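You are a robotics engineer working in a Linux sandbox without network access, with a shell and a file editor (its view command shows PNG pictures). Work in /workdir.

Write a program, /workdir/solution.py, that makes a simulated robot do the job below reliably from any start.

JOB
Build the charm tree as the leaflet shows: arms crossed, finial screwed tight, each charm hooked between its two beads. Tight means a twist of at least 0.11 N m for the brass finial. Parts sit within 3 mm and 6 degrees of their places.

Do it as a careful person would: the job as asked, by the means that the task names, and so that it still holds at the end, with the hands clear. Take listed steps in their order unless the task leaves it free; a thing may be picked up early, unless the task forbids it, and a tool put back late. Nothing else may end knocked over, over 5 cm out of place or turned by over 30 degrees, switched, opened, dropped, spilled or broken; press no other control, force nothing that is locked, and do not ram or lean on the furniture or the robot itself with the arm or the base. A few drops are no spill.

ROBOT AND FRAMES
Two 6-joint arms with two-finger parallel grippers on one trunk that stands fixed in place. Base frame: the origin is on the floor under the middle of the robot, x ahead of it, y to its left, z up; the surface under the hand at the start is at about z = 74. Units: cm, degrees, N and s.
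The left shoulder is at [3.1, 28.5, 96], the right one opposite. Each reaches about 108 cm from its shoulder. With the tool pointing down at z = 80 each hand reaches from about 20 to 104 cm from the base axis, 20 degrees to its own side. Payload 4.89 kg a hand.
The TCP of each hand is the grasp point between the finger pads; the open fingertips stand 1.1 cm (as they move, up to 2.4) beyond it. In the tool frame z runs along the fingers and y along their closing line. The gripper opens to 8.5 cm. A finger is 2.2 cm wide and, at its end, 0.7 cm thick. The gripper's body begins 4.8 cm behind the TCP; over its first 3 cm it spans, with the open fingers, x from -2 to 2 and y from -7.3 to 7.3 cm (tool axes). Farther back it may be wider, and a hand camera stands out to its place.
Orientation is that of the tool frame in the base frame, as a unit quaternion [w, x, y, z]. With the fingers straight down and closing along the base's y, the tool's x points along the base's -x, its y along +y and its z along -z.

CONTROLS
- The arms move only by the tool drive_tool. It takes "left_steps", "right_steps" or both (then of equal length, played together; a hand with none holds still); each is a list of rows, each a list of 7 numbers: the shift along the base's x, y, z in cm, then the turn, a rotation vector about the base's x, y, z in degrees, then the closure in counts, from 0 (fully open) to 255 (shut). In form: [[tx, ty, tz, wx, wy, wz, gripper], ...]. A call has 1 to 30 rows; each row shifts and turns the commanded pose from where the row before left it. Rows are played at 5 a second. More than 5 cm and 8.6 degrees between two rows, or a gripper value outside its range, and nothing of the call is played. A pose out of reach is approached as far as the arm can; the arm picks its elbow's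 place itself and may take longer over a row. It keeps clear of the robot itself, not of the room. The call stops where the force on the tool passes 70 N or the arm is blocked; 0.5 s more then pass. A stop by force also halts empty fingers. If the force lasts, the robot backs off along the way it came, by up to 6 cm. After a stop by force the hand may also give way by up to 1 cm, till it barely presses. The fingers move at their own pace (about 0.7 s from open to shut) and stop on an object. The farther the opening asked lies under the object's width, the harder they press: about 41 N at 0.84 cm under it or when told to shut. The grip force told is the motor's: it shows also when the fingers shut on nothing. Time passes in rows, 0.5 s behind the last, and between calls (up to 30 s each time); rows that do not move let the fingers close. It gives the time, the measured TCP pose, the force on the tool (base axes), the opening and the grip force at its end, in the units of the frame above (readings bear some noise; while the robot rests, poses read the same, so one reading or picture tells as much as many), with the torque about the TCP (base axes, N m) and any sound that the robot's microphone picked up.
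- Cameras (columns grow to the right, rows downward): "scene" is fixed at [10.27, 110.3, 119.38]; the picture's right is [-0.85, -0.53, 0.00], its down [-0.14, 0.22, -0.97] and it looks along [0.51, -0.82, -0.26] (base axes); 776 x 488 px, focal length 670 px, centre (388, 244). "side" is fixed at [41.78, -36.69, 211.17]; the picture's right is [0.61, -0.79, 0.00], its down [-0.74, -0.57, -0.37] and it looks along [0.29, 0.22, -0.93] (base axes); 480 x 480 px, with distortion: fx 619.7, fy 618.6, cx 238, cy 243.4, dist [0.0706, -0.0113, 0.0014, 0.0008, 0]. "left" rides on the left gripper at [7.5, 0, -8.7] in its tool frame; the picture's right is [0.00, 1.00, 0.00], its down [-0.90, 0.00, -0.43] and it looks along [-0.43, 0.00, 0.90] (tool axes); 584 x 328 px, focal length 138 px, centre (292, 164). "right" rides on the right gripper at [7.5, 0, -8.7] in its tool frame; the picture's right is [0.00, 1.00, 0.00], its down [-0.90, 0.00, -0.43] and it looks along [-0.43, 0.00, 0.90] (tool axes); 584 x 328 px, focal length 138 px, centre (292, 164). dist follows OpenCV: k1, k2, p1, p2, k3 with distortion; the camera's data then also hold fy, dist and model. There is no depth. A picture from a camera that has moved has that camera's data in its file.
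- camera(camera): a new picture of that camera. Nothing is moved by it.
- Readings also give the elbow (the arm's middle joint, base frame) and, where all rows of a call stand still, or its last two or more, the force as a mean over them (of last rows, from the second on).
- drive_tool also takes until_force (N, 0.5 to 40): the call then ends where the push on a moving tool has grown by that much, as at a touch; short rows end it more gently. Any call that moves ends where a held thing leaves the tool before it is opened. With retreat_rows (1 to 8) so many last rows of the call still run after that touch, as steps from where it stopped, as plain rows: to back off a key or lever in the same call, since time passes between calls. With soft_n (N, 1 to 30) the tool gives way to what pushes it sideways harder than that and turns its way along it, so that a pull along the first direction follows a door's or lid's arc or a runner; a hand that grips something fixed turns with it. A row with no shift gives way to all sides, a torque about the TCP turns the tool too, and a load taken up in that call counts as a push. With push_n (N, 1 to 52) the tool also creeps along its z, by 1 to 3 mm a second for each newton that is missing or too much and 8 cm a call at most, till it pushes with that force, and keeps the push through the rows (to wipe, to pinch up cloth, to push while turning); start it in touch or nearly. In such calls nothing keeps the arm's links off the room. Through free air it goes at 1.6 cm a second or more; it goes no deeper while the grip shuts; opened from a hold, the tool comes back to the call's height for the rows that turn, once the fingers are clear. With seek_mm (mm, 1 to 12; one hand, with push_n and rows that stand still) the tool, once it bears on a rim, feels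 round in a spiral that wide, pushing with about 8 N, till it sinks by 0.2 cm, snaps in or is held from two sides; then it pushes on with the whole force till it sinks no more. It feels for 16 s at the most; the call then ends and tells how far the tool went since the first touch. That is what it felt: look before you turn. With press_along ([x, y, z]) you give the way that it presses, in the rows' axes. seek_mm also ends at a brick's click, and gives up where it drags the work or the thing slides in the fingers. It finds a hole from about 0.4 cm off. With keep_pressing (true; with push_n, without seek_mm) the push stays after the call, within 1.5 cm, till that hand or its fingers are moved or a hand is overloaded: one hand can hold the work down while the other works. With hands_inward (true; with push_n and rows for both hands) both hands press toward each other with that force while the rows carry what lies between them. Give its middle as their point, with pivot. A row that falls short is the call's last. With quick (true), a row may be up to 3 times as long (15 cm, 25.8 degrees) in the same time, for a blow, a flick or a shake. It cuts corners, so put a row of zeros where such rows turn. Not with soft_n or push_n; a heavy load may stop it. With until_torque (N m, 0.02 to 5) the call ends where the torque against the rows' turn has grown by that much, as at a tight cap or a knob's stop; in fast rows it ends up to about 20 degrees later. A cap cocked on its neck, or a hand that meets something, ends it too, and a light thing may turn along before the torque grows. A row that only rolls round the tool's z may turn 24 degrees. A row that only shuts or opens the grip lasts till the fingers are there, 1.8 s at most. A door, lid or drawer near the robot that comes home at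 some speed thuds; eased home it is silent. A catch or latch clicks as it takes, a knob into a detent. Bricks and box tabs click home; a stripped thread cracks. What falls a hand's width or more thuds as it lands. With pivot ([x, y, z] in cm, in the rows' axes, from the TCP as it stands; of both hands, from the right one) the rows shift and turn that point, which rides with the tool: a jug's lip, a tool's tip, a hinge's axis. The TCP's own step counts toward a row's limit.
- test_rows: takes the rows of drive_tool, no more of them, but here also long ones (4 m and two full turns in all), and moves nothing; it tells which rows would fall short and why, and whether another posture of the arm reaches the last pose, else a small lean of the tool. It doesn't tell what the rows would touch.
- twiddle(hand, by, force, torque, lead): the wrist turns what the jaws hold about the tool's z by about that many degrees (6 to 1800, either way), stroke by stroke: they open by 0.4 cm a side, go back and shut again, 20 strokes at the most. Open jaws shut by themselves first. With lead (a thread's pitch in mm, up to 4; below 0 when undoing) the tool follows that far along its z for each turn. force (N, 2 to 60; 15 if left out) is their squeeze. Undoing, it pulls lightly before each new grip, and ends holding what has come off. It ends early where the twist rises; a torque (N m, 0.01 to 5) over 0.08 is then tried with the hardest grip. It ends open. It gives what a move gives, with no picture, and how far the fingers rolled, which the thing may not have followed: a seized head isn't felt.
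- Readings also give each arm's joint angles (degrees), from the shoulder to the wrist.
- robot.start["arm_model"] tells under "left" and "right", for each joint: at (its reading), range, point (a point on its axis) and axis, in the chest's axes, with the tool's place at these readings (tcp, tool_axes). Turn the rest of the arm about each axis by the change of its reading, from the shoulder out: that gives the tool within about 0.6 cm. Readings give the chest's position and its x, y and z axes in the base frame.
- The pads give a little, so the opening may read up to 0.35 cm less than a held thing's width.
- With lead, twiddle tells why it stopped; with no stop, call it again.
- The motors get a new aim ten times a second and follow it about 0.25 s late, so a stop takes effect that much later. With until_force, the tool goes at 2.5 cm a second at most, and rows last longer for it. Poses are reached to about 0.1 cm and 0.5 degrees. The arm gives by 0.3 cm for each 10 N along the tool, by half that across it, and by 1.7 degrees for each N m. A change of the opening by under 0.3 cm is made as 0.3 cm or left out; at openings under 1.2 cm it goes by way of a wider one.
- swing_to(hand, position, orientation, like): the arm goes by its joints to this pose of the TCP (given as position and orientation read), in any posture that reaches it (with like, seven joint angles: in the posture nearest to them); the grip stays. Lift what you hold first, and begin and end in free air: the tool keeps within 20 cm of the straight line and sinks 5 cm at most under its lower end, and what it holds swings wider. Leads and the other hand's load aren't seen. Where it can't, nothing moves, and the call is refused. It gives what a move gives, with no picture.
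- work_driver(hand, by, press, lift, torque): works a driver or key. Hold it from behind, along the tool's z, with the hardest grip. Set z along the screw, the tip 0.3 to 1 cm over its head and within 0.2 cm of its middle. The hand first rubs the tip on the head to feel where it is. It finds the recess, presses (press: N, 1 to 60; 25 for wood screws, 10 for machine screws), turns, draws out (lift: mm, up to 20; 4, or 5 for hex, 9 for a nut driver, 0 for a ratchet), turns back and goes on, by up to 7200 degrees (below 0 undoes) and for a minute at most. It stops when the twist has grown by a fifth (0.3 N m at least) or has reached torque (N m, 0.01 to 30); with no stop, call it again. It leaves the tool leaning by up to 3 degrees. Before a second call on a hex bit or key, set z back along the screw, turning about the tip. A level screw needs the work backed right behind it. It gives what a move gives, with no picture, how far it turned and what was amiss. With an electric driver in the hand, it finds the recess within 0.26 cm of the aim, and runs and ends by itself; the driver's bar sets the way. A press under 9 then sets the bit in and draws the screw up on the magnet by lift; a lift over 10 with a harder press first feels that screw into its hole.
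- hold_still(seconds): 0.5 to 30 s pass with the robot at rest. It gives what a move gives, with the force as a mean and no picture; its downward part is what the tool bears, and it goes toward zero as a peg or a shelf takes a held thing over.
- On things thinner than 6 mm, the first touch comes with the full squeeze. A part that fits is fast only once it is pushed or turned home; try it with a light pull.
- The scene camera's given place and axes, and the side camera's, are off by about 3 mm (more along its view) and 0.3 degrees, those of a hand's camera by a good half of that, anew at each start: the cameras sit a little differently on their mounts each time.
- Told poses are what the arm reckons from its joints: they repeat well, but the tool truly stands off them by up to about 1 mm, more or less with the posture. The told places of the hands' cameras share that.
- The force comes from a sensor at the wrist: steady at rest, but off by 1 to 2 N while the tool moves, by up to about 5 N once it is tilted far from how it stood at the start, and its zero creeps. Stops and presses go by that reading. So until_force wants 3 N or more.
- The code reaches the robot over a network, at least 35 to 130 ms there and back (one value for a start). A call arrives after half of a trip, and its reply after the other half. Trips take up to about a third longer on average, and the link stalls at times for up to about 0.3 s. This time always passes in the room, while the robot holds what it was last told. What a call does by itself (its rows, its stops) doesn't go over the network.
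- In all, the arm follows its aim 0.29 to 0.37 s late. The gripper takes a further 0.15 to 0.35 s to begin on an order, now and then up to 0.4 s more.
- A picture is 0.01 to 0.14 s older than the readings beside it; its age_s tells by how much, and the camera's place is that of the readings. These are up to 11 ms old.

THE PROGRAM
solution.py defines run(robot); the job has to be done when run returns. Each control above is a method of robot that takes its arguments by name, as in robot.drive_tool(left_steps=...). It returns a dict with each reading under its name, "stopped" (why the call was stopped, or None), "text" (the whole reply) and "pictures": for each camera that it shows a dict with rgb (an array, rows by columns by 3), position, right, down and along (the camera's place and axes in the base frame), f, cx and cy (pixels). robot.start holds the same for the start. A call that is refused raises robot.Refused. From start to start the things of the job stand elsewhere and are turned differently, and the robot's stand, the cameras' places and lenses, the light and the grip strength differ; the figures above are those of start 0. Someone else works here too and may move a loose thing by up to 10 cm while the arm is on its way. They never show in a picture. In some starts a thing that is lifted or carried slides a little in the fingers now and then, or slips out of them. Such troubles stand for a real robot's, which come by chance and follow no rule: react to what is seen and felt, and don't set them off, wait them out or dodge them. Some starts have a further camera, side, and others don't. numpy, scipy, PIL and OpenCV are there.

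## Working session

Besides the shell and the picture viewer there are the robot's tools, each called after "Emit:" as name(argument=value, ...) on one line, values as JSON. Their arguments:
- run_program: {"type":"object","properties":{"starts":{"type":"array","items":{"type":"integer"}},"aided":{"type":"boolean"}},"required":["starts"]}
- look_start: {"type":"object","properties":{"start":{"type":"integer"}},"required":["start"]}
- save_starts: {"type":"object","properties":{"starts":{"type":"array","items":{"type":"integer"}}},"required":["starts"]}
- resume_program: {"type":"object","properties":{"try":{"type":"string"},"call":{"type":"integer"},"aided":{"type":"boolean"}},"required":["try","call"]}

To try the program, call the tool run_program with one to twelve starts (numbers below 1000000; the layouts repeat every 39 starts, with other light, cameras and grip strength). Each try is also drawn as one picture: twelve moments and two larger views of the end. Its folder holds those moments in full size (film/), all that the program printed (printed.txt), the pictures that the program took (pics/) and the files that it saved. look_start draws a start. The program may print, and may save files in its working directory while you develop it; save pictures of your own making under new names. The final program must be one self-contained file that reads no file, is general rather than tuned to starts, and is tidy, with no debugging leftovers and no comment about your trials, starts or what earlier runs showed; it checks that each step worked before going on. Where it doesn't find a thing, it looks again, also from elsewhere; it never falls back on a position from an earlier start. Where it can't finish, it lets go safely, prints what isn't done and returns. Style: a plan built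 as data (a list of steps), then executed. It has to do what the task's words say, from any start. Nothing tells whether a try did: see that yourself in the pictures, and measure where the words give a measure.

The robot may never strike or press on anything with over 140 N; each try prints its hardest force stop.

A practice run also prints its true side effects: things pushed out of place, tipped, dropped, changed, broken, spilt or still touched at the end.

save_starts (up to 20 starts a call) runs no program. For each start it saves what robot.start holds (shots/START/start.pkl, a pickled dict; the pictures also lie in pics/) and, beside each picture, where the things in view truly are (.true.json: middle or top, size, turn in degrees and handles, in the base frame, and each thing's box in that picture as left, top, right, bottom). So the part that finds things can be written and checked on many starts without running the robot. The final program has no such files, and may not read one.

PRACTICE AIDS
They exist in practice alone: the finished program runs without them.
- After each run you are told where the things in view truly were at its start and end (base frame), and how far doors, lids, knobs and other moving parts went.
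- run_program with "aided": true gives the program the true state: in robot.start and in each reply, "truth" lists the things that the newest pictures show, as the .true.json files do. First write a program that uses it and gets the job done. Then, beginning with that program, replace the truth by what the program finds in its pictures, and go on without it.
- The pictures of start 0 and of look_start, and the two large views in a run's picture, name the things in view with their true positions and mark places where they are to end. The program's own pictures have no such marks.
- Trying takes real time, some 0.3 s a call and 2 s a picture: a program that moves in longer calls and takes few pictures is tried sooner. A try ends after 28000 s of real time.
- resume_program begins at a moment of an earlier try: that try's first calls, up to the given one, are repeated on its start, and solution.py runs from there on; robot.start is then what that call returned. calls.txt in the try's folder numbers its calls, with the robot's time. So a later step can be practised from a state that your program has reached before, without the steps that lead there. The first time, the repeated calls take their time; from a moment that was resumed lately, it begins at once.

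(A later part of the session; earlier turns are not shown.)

```bash
cd /workdir && for d in runs/022_*; do echo "$d: $(tr '\n' '|' < $d/printed.txt)"; cmp -s $d/solution.py solution.py || echo DIFFERENT; done; grep -n "^TIGHT" solution.py; grep -n "is not where it should be" -B25 solution.py | sed -n 1,70p; sed -n 1,90p runs/022_start1005/calls.txt | tr '\n' ';'
```

```text
runs/022_start1001: finial: the finial has slipped out|The charm tree is built.|
runs/022_start1005: lower arm: the arm is not where it should be|The charm tree is built.|
runs/022_start1008: The charm tree is built.|
runs/022_start1012: The charm tree is built.|
runs/022_start1015: second red charm: the red charm has slipped out|The charm tree is built.|
runs/022_start1019: The charm tree is built.|
runs/022_start1022: second blue charm: the blue charm has slipped out|The charm tree is built.|
runs/022_start1026: The charm tree is built.|
runs/022_start1029: The charm tree is built.|
runs/022_start1033: The charm tree is built.|
runs/022_start1036: The charm tree is built.|
runs/022_start1038: The charm tree is built.|
1521:TIGHT, PITCH = 0.2, 1.0
1435-
1436-    def study(self, thing, things):
1437-        """Look at a part from several sides and set its pose right; gives whether it is there at all."""
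1438-        views, expected, middle = [], thing.pose, thing.middle()
1439-        for hand, pose in self.bench.close_lookouts(thing):
1440-            with suppress(Setback):
1441-                self.go(hand, pose)
1442-                self.open(hand)
1443-                views.append(self.look(hand))
1444-        if len(views) < 2 or find_any_way_up(thing, views, things) < 0.2 + LEAST_MATCH[thing.kind] / 2:
1445-            return False
1446-        if thing.seat is not None and norm((thing.middle() - middle) / (0.7, 0.7, 1.4)) < 1:
1447-            thing.pose = expected
1448-        else:
1449-            thing.seat = None
1450-            thing.settle(0.35)
1451-        return True
1452-
1453-    def locate(self, group, view, spread, **how):
1454-        """Set right, from close by, the poses of things that should be about where they were seen."""
1455-        before = [thing.pose for thing in group]
1456-        fit(group, [view], self.bench.things, spread, **how)
1457-        if gap(group[0].pose, before[0]) > 1.2 or not agrees(group[0], [view], self.bench.things):
1458-            for thing, pose in zip(group, before):
1459-                thing.pose = pose
1460:            raise Setback(f'the {group[0].kind} is not where it should be')
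1 2.2 s drive_tool;2 4.3 s drive_tool;3 7.4 s drive_tool;4 9.5 s drive_tool;5 9.5 s camera;6 12.0 s drive_tool;7 12.1 s camera;8 16.5 s drive_tool;9 19.0 s drive_tool;10 19.0 s camera;11 21.5 s drive_tool;12 21.6 s camera;13 24.0 s drive_tool;14 24.1 s camera;15 26.5 s drive_tool;16 26.6 s camera;17 58.6 s drive_tool;18 61.8 s drive_tool;19 61.9 s camera;20 63.1 s drive_tool;21 66.5 s drive_tool;22 66.5 s camera;23 68.9 s drive_tool;24 69.0 s camera;25 71.2 s drive_tool;26 71.3 s camera;27 73.7 s drive_tool;28 73.8 s camera;29 75.4 s drive_tool;30 77.9 s drive_tool;31 79.9 s drive_tool;32 83.4 s drive_tool;33 83.5 s camera;34 85.8 s drive_tool;35 89.9 s drive_tool;36 90.0 s camera;37 91.2 s drive_tool;38 94.4 s drive_tool;39 94.4 s camera;40 96.7 s drive_tool;41 96.7 s camera;42 99.0 s drive_tool;43 99.0 s camera;44 103.5 s drive_tool;45 103.6 s camera;46 105.5 s drive_tool;47 105.5 s camera;48 107.3 s drive_tool;49 108.2 s drive_tool;50 109.6 s drive_tool;51 114.6 s drive_tool;52 116.6 s drive_tool;53 119.9 s drive_tool;54 120.0 s camera;55 122.3 s drive_tool;56 125.9 s drive_tool;57 125.9 s camera;58 127.2 s drive_tool;59 130.5 s drive_tool;60 130.6 s camera;61 133.0 s drive_tool;62 137.1 s drive_tool;63 140.0 s drive_tool;64 140.0 s camera;65 142.7 s drive_tool;66 142.8 s camera;67 147.3 s drive_tool;68 149.8 s drive_tool;69 151.9 s drive_tool;70 152.0 s camera;71 154.4 s drive_tool;72 154.5 s camera;73 157.0 s drive_tool;74 157.0 s camera;75 159.5 s drive_tool;76 159.5 s camera;77 168.8 s drive_tool;78 168.9 s camera;79 175.3 s drive_tool;80 175.4 s camera;81 182.3 s drive_tool;82 188.0 s drive_tool;83 188.1 s camera;84 197.8 s drive_tool;85 199.1 s drive_tool;86 199.2 s camera;87 206.1 s drive_tool;88 206.1 s camera;89 213.0 s drive_tool;90 219.2 s drive_tool;
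```

View /workdir/runs/022_start1005/film.png

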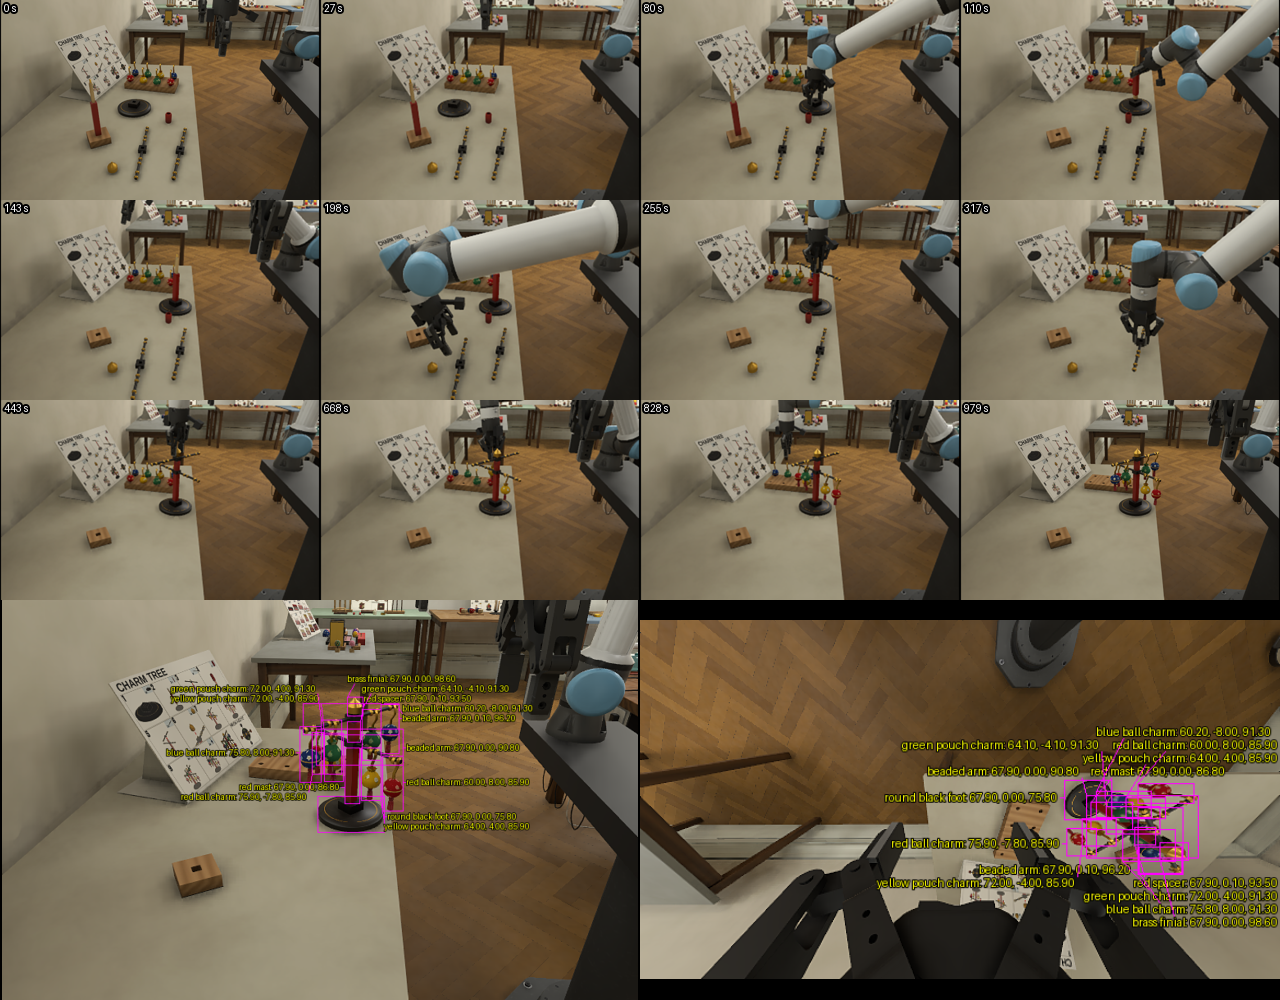

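Emit:
run_program(starts=[2028,2030,2031,2032,2034,2035,2037,2038,2039,2041,2042,2044])

```text
start 2028: the program ran to its end; ended at 888 s after 338 calls; force stops 0; side effects: none; picture: runs/023_start2028/film.png
truly, at the start (base frame, cm): round black foot middle [82.2, -1.1, 75.8], turned -90.0 degrees; red mast middle [87.4, 13.2, 85.8], turned -62.0 degrees; beaded arm middle [69.3, 27.1, 74.7], turned -95.0 degrees; beaded arm middle [84.3, 32.4, 74.7], turned -104.0 degrees; red spacer middle [78.8, 12.2, 76.0], turned 34.0 degrees; yellow pouch charm middle [78.1, -14.2, 79.9], turned -83.0 degrees; yellow pouch charm middle [72.1, -23.0, 79.9], turned -83.0 degrees; red ball charm middle [64.2, -15.8, 79.9], turned -83.0 degrees; red ball charm middle [85.1, -13.3, 79.9], turned -83.0 degrees; green pouch charm middle [79.1, -22.1, 79.9], turned -83.0 degrees; green pouch charm middle [71.2, -15.0, 79.9], turned -83.0 degrees; blue ball charm middle [65.2, -23.8, 79.9], turned -83.0 degrees; blue ball charm middle [86.0, -21.3, 79.9], turned -83.0 degrees; brass finial middle [103.8, 29.1, 75.7], turned -91.0 degrees; charm block middle [75.1, -18.6, 75.5], turned -83.0 degrees
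truly, at the end (base frame, cm): round black foot middle [71.5, 3.0, 75.8], turned -45.0 degrees; red mast middle [71.4, 3.0, 86.8], turned -46.0 degrees; beaded arm middle [71.4, 3.0, 96.2], turned -136.0 degrees; beaded arm middle [71.4, 3.0, 90.8], turned -46.0 degrees; red spacer middle [71.4, 3.0, 93.5], turned 31.0 degrees; yellow pouch charm middle [75.5, -1.0, 85.9], turned 44.0 degrees; yellow pouch charm middle [67.4, 6.9, 85.9], turned 44.0 degrees; red ball charm middle [63.6, 11.0, 85.9], turned 44.0 degrees; red ball charm middle [79.2, -5.2, 85.9], turned 44.0 degrees; green pouch charm middle [67.5, -1.0, 91.3], turned -46.0 degrees; green pouch charm middle [75.6, 6.8, 91.3], turned -45.0 degrees; blue ball charm middle [79.3, 10.8, 91.3], turned -46.0 degrees; blue ball charm middle [63.3, -4.8, 91.3], turned -46.0 degrees; brass finial middle [71.4, 3.0, 98.6], turned 109.0 degrees
The charm tree is built.

start 2030: the program ran to its end; ended at 994 s after 369 calls; force stops 0; side effects: none; picture: runs/023_start2030/film.png
truly, at the start (base frame, cm): round black foot middle [79.0, -2.8, 75.8], turned -82.0 degrees; red mast middle [92.1, 13.5, 85.8], turned -113.0 degrees; beaded arm middle [67.8, 21.5, 74.7], turned 90.0 degrees; beaded arm middle [75.1, 26.6, 74.7], turned -87.0 degrees; red spacer middle [83.1, 20.0, 76.0], turned 144.0 degrees; yellow pouch charm middle [78.6, -18.7, 79.9], turned -98.0 degrees; yellow pouch charm middle [70.5, -25.6, 79.9], turned -98.0 degrees; red ball charm middle [64.7, -16.8, 79.9], turned -98.0 degrees; red ball charm middle [85.5, -19.6, 79.9], turned -98.0 degrees; green pouch charm middle [77.5, -26.6, 79.9], turned -98.0 degrees; green pouch charm middle [71.6, -17.7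, 79.9], turned -98.0 degrees; blue ball charm middle [63.6, -24.7, 79.9], turned -98.0 degrees; blue ball charm middle [84.4, -27.5, 79.9], turned -98.0 degrees; brass finial middle [87.3, 27.4, 75.7], turned -84.0 degrees; charm block middle [74.5, -22.2, 75.5], turned -98.0 degrees; leaflet middle [105.4, -24.2, 87.3], turned -100.0 degrees
truly, at the end (base frame, cm): round black foot middle [67.9, -3.0, 75.8], turned -90.0 degrees; red mast middle [67.9, -2.9, 86.8], turned 180.0 degrees; beaded arm middle [67.8, -3.0, 96.2], turned -1.0 degrees; beaded arm middle [67.8, -2.9, 90.8], turned -90.0 degrees; red spacer middle [67.8, -3.0, 93.5], turned 130.0 degrees; yellow pouch charm middle [68.0, 2.7, 85.9], turned 0.0 degrees; yellow pouch charm middle [68.0, -8.6, 85.9], turned 0.0 degrees; red ball charm middle [67.9, -14.3, 85.9], turned -1.0 degrees; red ball charm middle [68.0, 8.2, 85.9], turned 0.0 degrees; green pouch charm middle [73.4, -3.2, 91.3], turned -90.0 degrees; green pouch charm middle [62.3, -2.9, 91.3], turned -90.0 degrees; blue ball charm middle [56.5, -3.0, 91.3], turned -90.0 degrees; blue ball charm middle [78.9, -3.2, 91.3], turned -90.0 degrees; brass finial middle [67.9, -2.9, 98.6], turned -116.0 degrees
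finial: the finial has slipped out
The charm tree is built.

start 2031: the program ran to its end; ended at 916 s after 353 calls; force stops 0; side effects: none; picture: runs/023_start2031/film.png
truly, at the start (base frame, cm): round black foot middle [81.6, -0.8, 75.8], turned -124.0 degrees; red mast middle [104.3, 12.6, 85.8], turned -81.0 degrees; beaded arm middle [82.3, 29.6, 74.7], turned -83.0 degrees; beaded arm middle [72.7, 31.1, 74.7], turned -92.0 degrees; red spacer middle [102.1, 22.6, 76.0], turned 174.0 degrees; yellow pouch charm middle [83.7, -17.4, 79.9], turned -94.0 degrees; yellow pouch charm middle [76.2, -24.9, 79.9], turned -94.0 degrees; red ball charm middle [69.7, -16.5, 79.9], turned -94.0 degrees; red ball charm middle [90.7, -17.9, 79.9], turned -94.0 degrees; green pouch charm middle [83.2, -25.4, 79.9], turned -94.0 degrees; green pouch charm middle [76.7, -16.9, 79.9], turned -94.0 degrees; blue ball charm middle [69.2, -24.5, 79.9], turned -94.0 degrees; blue ball charm middle [90.2, -25.9, 79.9], turned -94.0 degrees; brass finial middle [93.5, 28.6, 75.7], turned -95.0 degrees; charm block middle [80.0, -21.2, 75.5], turned -94.0 degrees
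truly, at the end (base frame, cm): round black foot middle [72.4, -0.1, 75.8], turned -135.0 degrees; red mast middle [72.4, -0.1, 86.8], turned -135.0 degrees; beaded arm middle [72.4, -0.1, 90.8], turned -46.0 degrees; beaded arm middle [72.4, -0.1, 96.2], turned -136.0 degrees; red spacer middle [72.4, -0.1, 93.5], turned 53.0 degrees; yellow pouch charm middle [76.3, -4.2, 85.9], turned 44.0 degrees; yellow pouch charm middle [68.4, 3.8, 85.9], turned 45.0 degrees; red ball charm middle [64.7, 8.0, 85.9], turned 45.0 degrees; red ball charm middle [80.1, -8.2, 85.9], turned 44.0 degrees; green pouch charm middle [76.5, 3.6, 91.3], turned -46.0 degrees; green pouch charm middle [68.5, -4.1, 91.3], turned -46.0 degrees; blue ball charm middle [64.4, -8.1, 91.3], turned -46.0 degrees; blue ball charm middle [80.5, 7.5, 91.3], turned -46.0 degrees; brass finial middle [72.4, -0.1, 98.6], turned 70.0 degrees
finial: the finial has slipped out
The charm tree is built.

start 2032: the program ran to its end; ended at 859 s after 319 calls; force stops 0; side effects: none; picture: runs/023_start2032/film.png
truly, at the start (base frame, cm): round black foot middle [79.6, 2.1, 75.8], turned -162.0 degrees; red mast middle [107.7, 14.2, 85.8], turned -87.0 degrees; beaded arm middle [69.8, 28.7, 74.7], turned -85.0 degrees; beaded arm middle [77.9, 31.2, 74.7], turned -103.0 degrees; red spacer middle [100.7, 24.2, 76.0], turned -157.0 degrees; yellow pouch charm middle [88.0, -20.2, 79.9], turned -96.0 degrees; yellow pouch charm middle [80.1, -27.4, 79.9], turned -96.0 degrees; red ball charm middle [74.1, -18.7, 79.9], turned -96.0 degrees; red ball charm middle [94.9, -21.0, 79.9], turned -96.0 degrees; green pouch charm middle [87.1, -28.1, 79.9], turned -96.0 degrees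; green pouch charm middle [81.0, -19.4, 79.9], turned -96.0 degrees; blue ball charm middle [73.2, -26.6, 79.9], turned -96.0 degrees; blue ball charm middle [94.1, -28.9, 79.9], turned -96.0 degrees; brass finial middle [86.5, 33.8, 75.7], turned -97.0 degrees; charm block middle [84.1, -23.8, 75.5], turned -96.0 degrees
truly, at the end (base frame, cm): round black foot middle [73.0, 0.1, 75.8], turned -135.0 degrees; red mast middle [73.0, 0.1, 86.8], turned -135.0 degrees; beaded arm middle [73.0, 0.1, 96.2], turned -135.0 degrees; beaded arm middle [73.0, 0.1, 90.8], turned -45.0 degrees; red spacer middle [73.0, 0.1, 93.5], turned 114.0 degrees; yellow pouch charm middle [77.1, -3.8, 85.9], turned 44.0 degrees; yellow pouch charm middle [69.2, 4.1, 85.9], turned 45.0 degrees; red ball charm middle [65.2, 8.1, 85.9], turned 45.0 degrees; red ball charm middle [80.8, -7.9, 85.9], turned 45.0 degrees; green pouch charm middle [69.0, -4.0, 91.3], turned -45.0 degrees; green pouch charm middle [76.9, 4.0, 91.3], turned -45.0 degrees; blue ball charm middle [64.9, -8.0, 91.3], turned -46.0 degrees; blue ball charm middle [80.9, 7.9, 91.3], turned -45.0 degrees; brass finial middle [73.0, 0.1, 98.6], turned -164.0 degrees
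The charm tree is built.

start 2034: the program ran to its end; ended at 1499 s after 695 calls; force stops 0; side effects: tree blue1 on the floor; picture: runs/023_start2034/film.png
truly, at the start (base frame, cm): round black foot middle [77.7, 11.8, 75.8], turned -82.0 degrees; red mast middle [98.9, 23.5, 85.8], turned -112.0 degrees; beaded arm middle [80.8, 47.1, 74.7], turned -87.0 degrees; beaded arm middle [67.7, 38.8, 74.7], turned -77.0 degrees; red spacer middle [108.3, 38.6, 76.0], turned 30.0 degrees; yellow pouch charm middle [81.4, -4.9, 79.9], turned -60.0 degrees; yellow pouch charm middle [79.4, -15.3, 79.9], turned -60.0 degrees; red ball charm middle [69.3, -11.9, 79.9], turned -60.0 degrees; red ball charm middle [87.4, -1.3, 79.9], turned -60.0 degrees; green pouch charm middle [85.4, -11.8, 79.9], turned -60.0 degrees; green pouch charm middle [75.3, -8.4, 79.9], turned -60.0 degrees; blue ball charm middle [73.4, -18.8, 79.9], turned -60.0 degrees; blue ball charm middle [91.5, -8.2, 79.9], turned -60.0 degrees; brass finial middle [88.2, 35.2, 75.7], turned -66.0 degrees; charm block middle [80.4, -10.1, 75.5], turned -60.0 degrees
truly, at the end (base frame, cm): round black foot middle [67.9, 9.0, 75.8], turned -90.0 degrees; red mast middle [67.9, 9.0, 86.8], turned -90.0 degrees; beaded arm middle [68.0, 9.0, 96.2], turned -91.0 degrees; beaded arm middle [67.9, 9.0, 90.8], turned -180.0 degrees; red spacer middle [68.0, 8.9, 93.5], turned 166.0 degrees; yellow pouch charm middle [73.7, 9.2, 85.9], turned 90.0 degrees; yellow pouch charm middle [62.2, 9.1, 85.9], turned 90.0 degrees; red ball charm middle [56.7, 9.1, 85.9], turned 90.0 degrees; red ball charm middle [79.2, 9.2, 85.9], turned 90.0 degrees; green pouch charm middle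 [67.9, 3.3, 91.3], turned 0.0 degrees; green pouch charm middle [68.2, 14.6, 91.3], turned -1.0 degrees; blue ball charm middle [68.2, 20.1, 91.3], turned 0.0 degrees; blue ball charm middle [49.7, 25.1, 2.0], turned 103.0 degrees; brass finial middle [67.9, 9.0, 98.6], turned -122.0 degrees
spacer: the spacer is not where it should be
first blue charm: the blue charm has slipped out
second blue charm: no blue charm is seen that can be brought to its place
second blue charm: no blue charm is seen that can be brought to its place
second blue charm: no blue charm is seen that can be brought to its place
second blue charm: no blue charm is seen that can be brought to its place
second blue charm: no blue charm is seen that can be brought to its place
second blue charm: no blue charm is seen that can be brought to its place
Not done: second blue charm, inspection

start 2035: the program ran to its end; ended at 861 s after 314 calls; force stops 0; side effects: none; picture: runs/023_start2035/film.png
truly, at the start (base frame, cm): round black foot middle [85.8, 10.0, 75.8], turned 108.0 degrees; red mast middle [88.0, 27.2, 85.8], turned -97.0 degrees; beaded arm middle [66.2, 35.1, 74.7], turned -104.0 degrees; beaded arm middle [76.4, 41.2, 74.7], turned -92.0 degrees; red spacer middle [82.2, 50.2, 76.0], turned -139.0 degrees; yellow pouch charm middle [84.7, -10.9, 79.9], turned -100.0 degrees; yellow pouch charm middle [76.4, -17.5, 79.9], turned -100.0 degrees; red ball charm middle [70.9, -8.4, 79.9], turned -100.0 degrees; red ball charm middle [91.6, -12.1, 79.9], turned -100.0 degrees; green pouch charm middle [83.3, -18.8, 79.9], turned -100.0 degrees; green pouch charm middle [77.8, -9.7, 79.9], turned -100.0 degrees; blue ball charm middle [69.5, -16.3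, 79.9], turned -100.0 degrees; blue ball charm middle [90.2, -20.0, 79.9], turned -100.0 degrees; brass finial middle [82.3, 38.7, 75.7], turned -83.0 degrees; charm block middle [80.5, -14.2, 75.5], turned -100.0 degrees; mast block middle [88.0, 27.2, 75.3], turned -97.0 degrees
truly, at the end (base frame, cm): round black foot middle [67.9, 10.7, 75.8], turned 135.0 degrees; red mast middle [67.9, 10.7, 86.8], turned -134.0 degrees; beaded arm middle [67.9, 10.6, 90.8], turned -44.0 degrees; beaded arm middle [67.9, 10.6, 96.2], turned -135.0 degrees; red spacer middle [68.0, 10.6, 93.5], turned -168.0 degrees; yellow pouch charm middle [72.1, 6.7, 85.9], turned 45.0 degrees; yellow pouch charm middle [63.8, 14.4, 85.9], turned 46.0 degrees; red ball charm middle [59.8, 18.3, 85.9], turned 45.0 degrees; red ball charm middle [75.8, 2.7, 85.9], turned 46.0 degrees; green pouch charm middle [64.0, 6.6, 91.3], turned -45.0 degrees; green pouch charm middle [72.0, 14.5, 91.3], turned -44.0 degrees; blue ball charm middle [75.8, 18.6, 91.3], turned -44.0 degrees; blue ball charm middle [60.2, 2.5, 91.3], turned -44.0 degrees; brass finial middle [67.9, 10.7, 98.6], turned -141.0 degrees
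The charm tree is built.

start 2037: the program ran to its end; ended at 838 s after 314 calls; force stops 0; side effects: none; picture: runs/023_start2037/film.png
truly, at the start (base frame, cm): round black foot middle [90.9, 10.8, 75.8], turned -7.0 degrees; red mast middle [93.3, 29.4, 85.8], turned -119.0 degrees; beaded arm middle [74.5, 32.1, 74.7], turned -92.0 degrees; beaded arm middle [83.2, 37.2, 74.7], turned -84.0 degrees; red spacer middle [73.6, 8.5, 76.0], turned -49.0 degrees; yellow pouch charm middle [84.0, -6.9, 79.9], turned -97.0 degrees; yellow pouch charm middle [76.0, -13.9, 79.9], turned -97.0 degrees; red ball charm middle [70.1, -5.1, 79.9], turned -97.0 degrees; red ball charm middle [90.9, -7.8, 79.9], turned -97.0 degrees; green pouch charm middle [82.9, -14.8, 79.9], turned -97.0 degrees; green pouch charm middle [77.0, -6.0, 79.9], turned -97.0 degrees; blue ball charm middle [69.1, -13.0, 79.9], turned -97.0 degrees; blue ball charm middle [89.9, -15.7, 79.9], turned -97.0 degrees; brass finial middle [104.4, 45.0, 75.7], turned -107.0 degrees; charm block middle [80.0, -10.4, 75.5], turned -97.0 degrees; mast block middle [93.3, 29.4, 75.3], turned -119.0 degrees
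truly, at the end (base frame, cm): round black foot middle [83.3, 13.5, 75.8], turned 0.0 degrees; red mast middle [83.3, 13.4, 86.8], turned -89.0 degrees; beaded arm middle [83.3, 13.4, 96.2], turned -179.0 degrees; beaded arm middle [83.3, 13.4, 90.8], turned -89.0 degrees; red spacer middle [83.3, 13.4, 93.5], turned -50.0 degrees; yellow pouch charm middle [83.4, 7.7, 85.9], turned 1.0 degrees; yellow pouch charm middle [83.4, 18.9, 85.9], turned 1.0 degrees; red ball charm middle [83.3, 24.7, 85.9], turned 1.0 degrees; red ball charm middle [83.3, 2.2, 85.9], turned 0.0 degrees; green pouch charm middle [77.7, 13.2, 91.3], turned -90.0 degrees; green pouch charm middle [88.9, 13.3, 91.3], turned -89.0 degrees; blue ball charm middle [94.4, 13.4, 91.3], turned -89.0 degrees; blue ball charm middle [72.0, 13.4, 91.3], turned -89.0 degrees; brass finial middle [83.3, 13.4, 98.6], turned 117.0 degrees
The charm tree is built.

start 2038: the program ran to its end; ended at 846 s after 313 calls; force stops 0; side effects: none; picture: runs/023_start2038/film.png
truly, at the start (base frame, cm): round black foot middle [86.2, -1.8, 75.8], turned 123.0 degrees; red mast middle [103.6, 7.3, 85.8], turned -87.0 degrees; beaded arm middle [75.8, 24.2, 74.7], turned -86.0 degrees; beaded arm middle [81.9, 26.4, 74.7], turned -93.0 degrees; red spacer middle [95.7, 35.7, 76.0], turned 35.0 degrees; yellow pouch charm middle [90.1, -22.9, 79.9], turned -73.0 degrees; yellow pouch charm middle [85.7, -32.6, 79.9], turned -73.0 degrees; red ball charm middle [76.7, -27.0, 79.9], turned -73.0 degrees; red ball charm middle [96.8, -20.8, 79.9], turned -73.0 degrees; green pouch charm middle [92.4, -30.5, 79.9], turned -73.0 degrees; green pouch charm middle [83.4, -24.9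, 79.9], turned -73.0 degrees; blue ball charm middle [79.0, -34.6, 79.9], turned -73.0 degrees; blue ball charm middle [99.1, -28.5, 79.9], turned -73.0 degrees; brass finial middle [96.2, 24.3, 75.7], turned -72.0 degrees; charm block middle [87.9, -27.7, 75.5], turned -73.0 degrees
truly, at the end (base frame, cm): round black foot middle [77.9, -5.9, 75.8], turned 90.0 degrees; red mast middle [77.9, -5.9, 86.8], turned -90.0 degrees; beaded arm middle [77.9, -6.0, 96.2], turned 179.0 degrees; beaded arm middle [77.9, -6.0, 90.8], turned -91.0 degrees; red spacer middle [77.9, -6.0, 93.5], turned -32.0 degrees; yellow pouch charm middle [78.0, -11.6, 85.9], turned -1.0 degrees; yellow pouch charm middle [78.1, -0.2, 85.9], turned -1.0 degrees; red ball charm middle [78.2, 5.2, 85.9], turned 0.0 degrees; red ball charm middle [77.6, -17.2, 85.9], turned -1.0 degrees; green pouch charm middle [83.5, -6.2, 91.3], turned -91.0 degrees; green pouch charm middle [72.3, -6.0, 91.3], turned -91.0 degrees; blue ball charm middle [66.7, -5.8, 91.3], turned -91.0 degrees; blue ball charm middle [88.9, -6.2, 91.3], turned -91.0 degrees; brass finial middle [77.9, -5.9, 98.6], turned -152.0 degrees
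The charm tree is built.

start 2039: the program ran to its end; ended at 870 s after 312 calls; force stops 0; side effects: none; picture: runs/023_start2039/film.png
truly, at the start (base frame, cm): round black foot middle [77.8, -3.7, 75.8], turned -5.0 degrees; red mast middle [97.3, 14.3, 85.8], turned -107.0 degrees; beaded arm middle [67.6, 28.0, 74.7], turned -98.0 degrees; beaded arm middle [73.9, 27.2, 74.7], turned -89.0 degrees; red spacer middle [79.4, 32.7, 76.0], turned -8.0 degrees; yellow pouch charm middle [81.2, -25.6, 79.9], turned -99.0 degrees; yellow pouch charm middle [73.0, -32.4, 79.9], turned -99.0 degrees; red ball charm middle [67.4, -23.5, 79.9], turned -99.0 degrees; red ball charm middle [88.1, -26.7, 79.9], turned -99.0 degrees; green pouch charm middle [80.0, -33.5, 79.9], turned -99.0 degrees; green pouch charm middle [74.3, -24.5, 79.9], turned -99.0 degrees; blue ball charm middle [66.1, -31.4, 79.9], turned -99.0 degrees; blue ball charm middle [86.9, -34.6, 79.9], turned -99.0 degrees; brass finial middle [96.4, 31.9, 75.7], turned -103.0 degrees; charm block middle [77.1, -29.0, 75.5], turned -99.0 degrees
truly, at the end (base frame, cm): round black foot middle [67.9, -4.5, 75.8], turned -45.0 degrees; red mast middle [67.9, -4.5, 86.8], turned -135.0 degrees; beaded arm middle [67.9, -4.5, 96.2], turned -136.0 degrees; beaded arm middle [68.0, -4.5, 90.8], turned -45.0 degrees; red spacer middle [67.9, -4.4, 93.5], turned -38.0 degrees; yellow pouch charm middle [72.1, -8.4, 85.9], turned 45.0 degrees; yellow pouch charm middle [64.1, -0.5, 85.9], turned 45.0 degrees; red ball charm middle [60.3, 3.5, 85.9], turned 45.0 degrees; red ball charm middle [76.1, -12.4, 85.9], turned 44.0 degrees; green pouch charm middle [64.0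, -8.5, 91.3], turned -45.0 degrees; green pouch charm middle [72.0, -0.7, 91.3], turned -45.0 degrees; blue ball charm middle [60.0, -12.5, 91.3], turned -46.0 degrees; blue ball charm middle [76.0, 3.2, 91.3], turned -45.0 degrees; brass finial middle [67.9, -4.5, 98.6], turned 178.0 degrees
The charm tree is built.

start 2041: the program ran to its end; ended at 845 s after 313 calls; force stops 0; side effects: none; picture: runs/023_start2041/film.png
truly, at the start (base frame, cm): round black foot middle [82.9, -4.5, 75.8], turned -37.0 degrees; red mast middle [102.4, 14.6, 85.8], turned -73.0 degrees; beaded arm middle [73.5, 24.8, 74.7], turned -91.0 degrees; beaded arm middle [79.8, 25.1, 74.7], turned -87.0 degrees; red spacer middle [110.6, 23.9, 76.0], turned 37.0 degrees; yellow pouch charm middle [89.8, -25.2, 79.9], turned -86.0 degrees; yellow pouch charm middle [83.4, -33.6, 79.9], turned -86.0 degrees; red ball charm middle [75.8, -26.2, 79.9], turned -86.0 degrees; red ball charm middle [96.8, -24.6, 79.9], turned -86.0 degrees; green pouch charm middle [90.4, -33.1, 79.9], turned -86.0 degrees; green pouch charm middle [82.8, -25.7, 79.9], turned -86.0 degrees; blue ball charm middle [76.4, -34.1, 79.9], turned -86.0 degrees; blue ball charm middle [97.3, -32.6, 79.9], turned -86.0 degrees; brass finial middle [93.4, 21.0, 75.7], turned -57.0 degrees; charm block middle [86.6, -29.4, 75.5], turned -86.0 degrees
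truly, at the end (base frame, cm): round black foot middle [72.9, -4.5, 75.8], turned 0.0 degrees; red mast middle [72.9, -4.5, 86.8], turned -92.0 degrees; beaded arm middle [72.9, -4.5, 96.2], turned 178.0 degrees; beaded arm middle [72.9, -4.5, 90.8], turned -92.0 degrees; red spacer middle [72.9, -4.5, 93.5], turned -54.0 degrees; yellow pouch charm middle [72.7, -10.1, 85.9], turned -2.0 degrees; yellow pouch charm middle [73.2, 1.1, 85.9], turned -2.0 degrees; red ball charm middle [73.4, 6.6, 85.9], turned -2.0 degrees; red ball charm middle [72.7, -15.8, 85.9], turned -2.0 degrees; green pouch charm middle [78.6, -4.9, 91.3], turned -92.0 degrees; green pouch charm middle [67.3, -4.5, 91.3], turned -92.0 degrees; blue ball charm middle [61.7, -4.0, 91.3], turned -92.0 degrees; blue ball charm middle [84.0, -5.2, 91.3], turned -92.0 degrees; brass finial middle [72.9, -4.5, 98.6], turned -100.0 degrees
The charm tree is built.

start 2042: the program ran to its end; ended at 906 s after 322 calls; force stops 0; side effects: none; picture: runs/023_start2042/film.png
truly, at the start (base frame, cm): round black foot middle [76.1, 9.2, 75.8], turned 92.0 degrees; red mast middle [92.9, 37.0, 85.8], turned -103.0 degrees; beaded arm middle [72.2, 41.4, 74.7], turned -106.0 degrees; beaded arm middle [83.6, 42.4, 74.7], turned -79.0 degrees; red spacer middle [99.4, 17.0, 76.0], turned 16.0 degrees; yellow pouch charm middle [83.0, -8.8, 79.9], turned -93.0 degrees; yellow pouch charm middle [75.6, -16.5, 79.9], turned -93.0 degrees; red ball charm middle [69.0, -8.1, 79.9], turned -93.0 degrees; red ball charm middle [90.0, -9.2, 79.9], turned -93.0 degrees; green pouch charm middle [82.6, -16.8, 79.9], turned -93.0 degrees; green pouch charm middle [76.0, -8.5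, 79.9], turned -93.0 degrees; blue ball charm middle [68.6, -16.1, 79.9], turned -93.0 degrees; blue ball charm middle [89.6, -17.2, 79.9], turned -93.0 degrees; brass finial middle [104.4, 38.3, 75.7], turned -113.0 degrees; charm block middle [79.3, -12.7, 75.5], turned -93.0 degrees
truly, at the end (base frame, cm): round black foot middle [73.0, 7.5, 75.8], turned 135.0 degrees; red mast middle [73.0, 7.5, 86.8], turned -135.0 degrees; beaded arm middle [73.0, 7.5, 96.2], turned -135.0 degrees; beaded arm middle [73.0, 7.5, 90.8], turned -46.0 degrees; red spacer middle [73.0, 7.5, 93.5], turned -103.0 degrees; yellow pouch charm middle [77.0, 3.4, 85.9], turned 44.0 degrees; yellow pouch charm middle [69.1, 11.5, 85.9], turned 44.0 degrees; red ball charm middle [65.2, 15.5, 85.9], turned 44.0 degrees; red ball charm middle [80.8, -0.7, 85.9], turned 44.0 degrees; green pouch charm middle [68.9, 3.7, 91.3], turned -45.0 degrees; green pouch charm middle [77.1, 11.4, 91.3], turned -45.0 degrees; blue ball charm middle [81.1, 15.3, 91.3], turned -45.0 degrees; blue ball charm middle [64.9, -0.3, 91.3], turned -46.0 degrees; brass finial middle [73.0, 7.5, 98.6], turned 72.0 degrees
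The charm tree is built.

start 2044: the program ran to its end; ended at 915 s after 350 calls; force stops 0; side effects: none; picture: runs/023_start2044/film.png
truly, at the start (base frame, cm): round black foot middle [69.8, -1.1, 75.8], turned 99.0 degrees; red mast middle [85.5, 18.6, 85.8], turned -82.0 degrees; beaded arm middle [65.2, 26.1, 74.7], turned -97.0 degrees; beaded arm middle [74.7, 28.1, 74.7], turned -84.0 degrees; red spacer middle [93.3, 38.7, 76.0], turned -175.0 degrees; yellow pouch charm middle [79.6, -19.1, 79.9], turned -87.0 degrees; yellow pouch charm middle [73.0, -27.5, 79.9], turned -87.0 degrees; red ball charm middle [65.6, -19.9, 79.9], turned -87.0 degrees; red ball charm middle [86.6, -18.7, 79.9], turned -87.0 degrees; green pouch charm middle [80.0, -27.1, 79.9], turned -87.0 degrees; green pouch charm middle [72.6, -19.5, 79.9], turned -87.0 degrees; blue ball charm middle [66.1, -27.9, 79.9], turned -87.0 degrees; blue ball charm middle [87.0, -26.6, 79.9], turned -87.0 degrees; brass finial middle [81.3, 31.0, 75.7], turned -35.0 degrees; charm block middle [76.3, -23.3, 75.5], turned -87.0 degrees; mast block middle [85.5, 18.6, 75.3], turned -82.0 degrees
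truly, at the end (base frame, cm): round black foot middle [72.4, -1.4, 75.8], turned 135.0 degrees; red mast middle [72.4, -1.4, 86.8], turned -135.0 degrees; beaded arm middle [72.4, -1.4, 96.2], turned -135.0 degrees; beaded arm middle [72.4, -1.4, 90.8], turned -45.0 degrees; red spacer middle [72.4, -1.5, 93.5], turned 130.0 degrees; yellow pouch charm middle [76.5, -5.3, 85.9], turned 45.0 degrees; yellow pouch charm middle [68.5, 2.7, 85.9], turned 45.0 degrees; red ball charm middle [64.6, 6.5, 85.9], turned 45.0 degrees; red ball charm middle [80.2, -9.5, 85.9], turned 45.0 degrees; green pouch charm middle [76.5, 2.4, 91.3], turned -45.0 degrees; green pouch charm middle [68.4, -5.4, 91.3], turned -45.0 degrees; blue ball charm middle [64.6, -9.5, 91.3], turned -45.0 degrees; blue ball charm middle [80.4, 6.3, 91.3], turned -45.0 degrees; brass finial middle [72.4, -1.4, 98.6], turned -99.0 degrees
spacer: the spacer has slipped out
The charm tree is built.
```

View /workdir/runs/023_start2034/film.png

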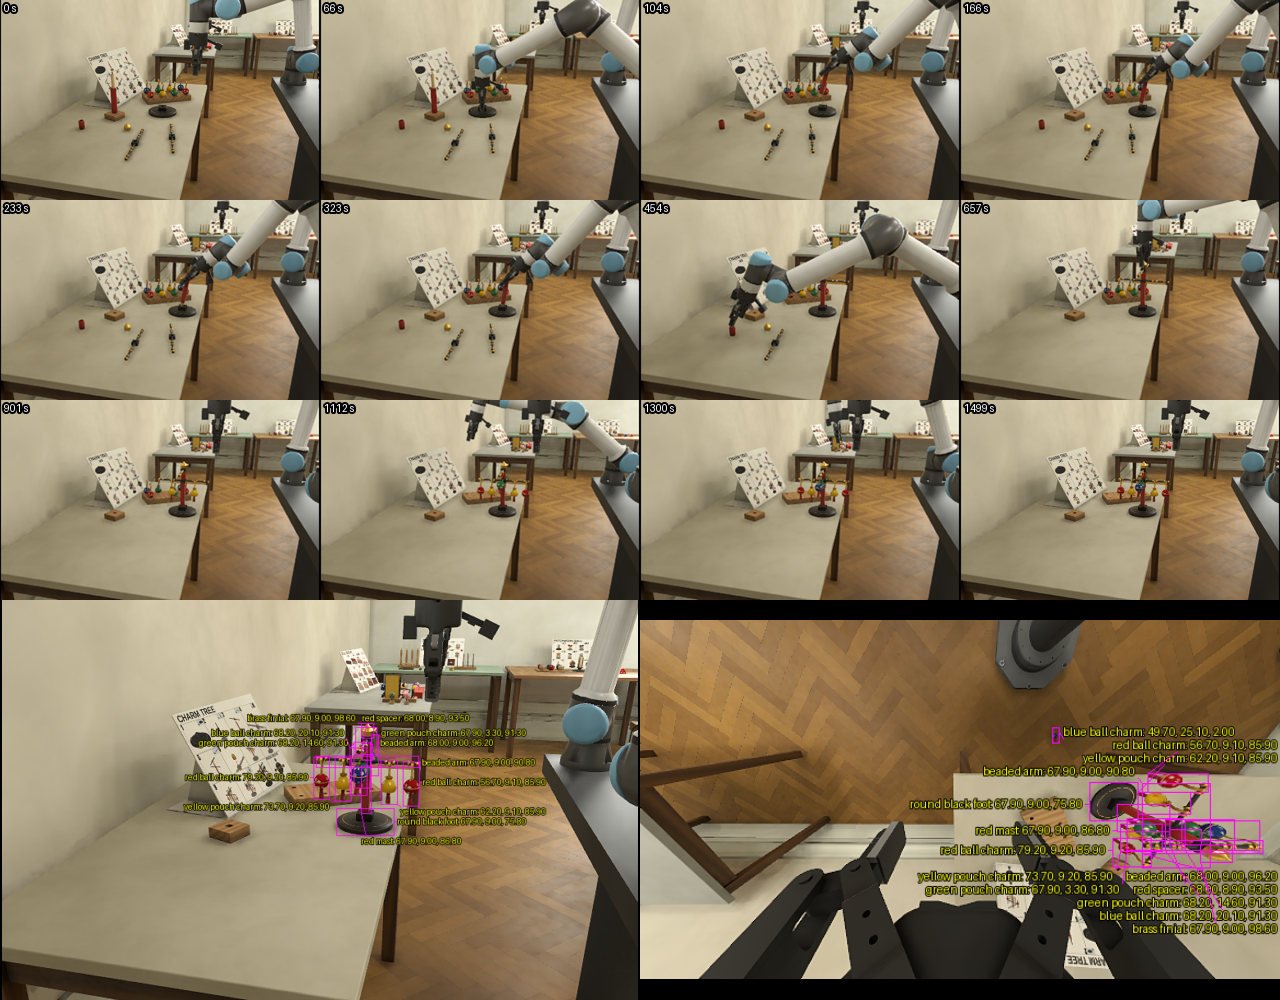

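```bash
cd /workdir; ls runs/023_start2034/pics | wc -l; awk '{printf "%s;", $0}' runs/023_start2034/calls.txt | cut -c1-200; wc -l src/*
```

```text
420
1 2.2 s drive_tool;2 4.4 s drive_tool;3 6.6 s drive_tool;4 8.5 s drive_tool;5 8.6 s camera;6 11.1 s drive_tool;7 11.2 s camera;8 15.7 s drive_tool;9 18.1 s drive_tool;10 18.2 s camera;11 20.7 s drive_
    90 src/a_head.py
   253 src/b_parts.py
   189 src/c_arm.py
   236 src/d_bench.py
   259 src/e_view.py
   227 src/f_find.py
   130 src/g_robot.py
   449 src/h_job.py
    46 src/y_plan.py
    63 src/z_drop.py
    32 src/z_fault.py
    79 src/z_rec.py
     6 src/z_survey.py
  2059 total
```

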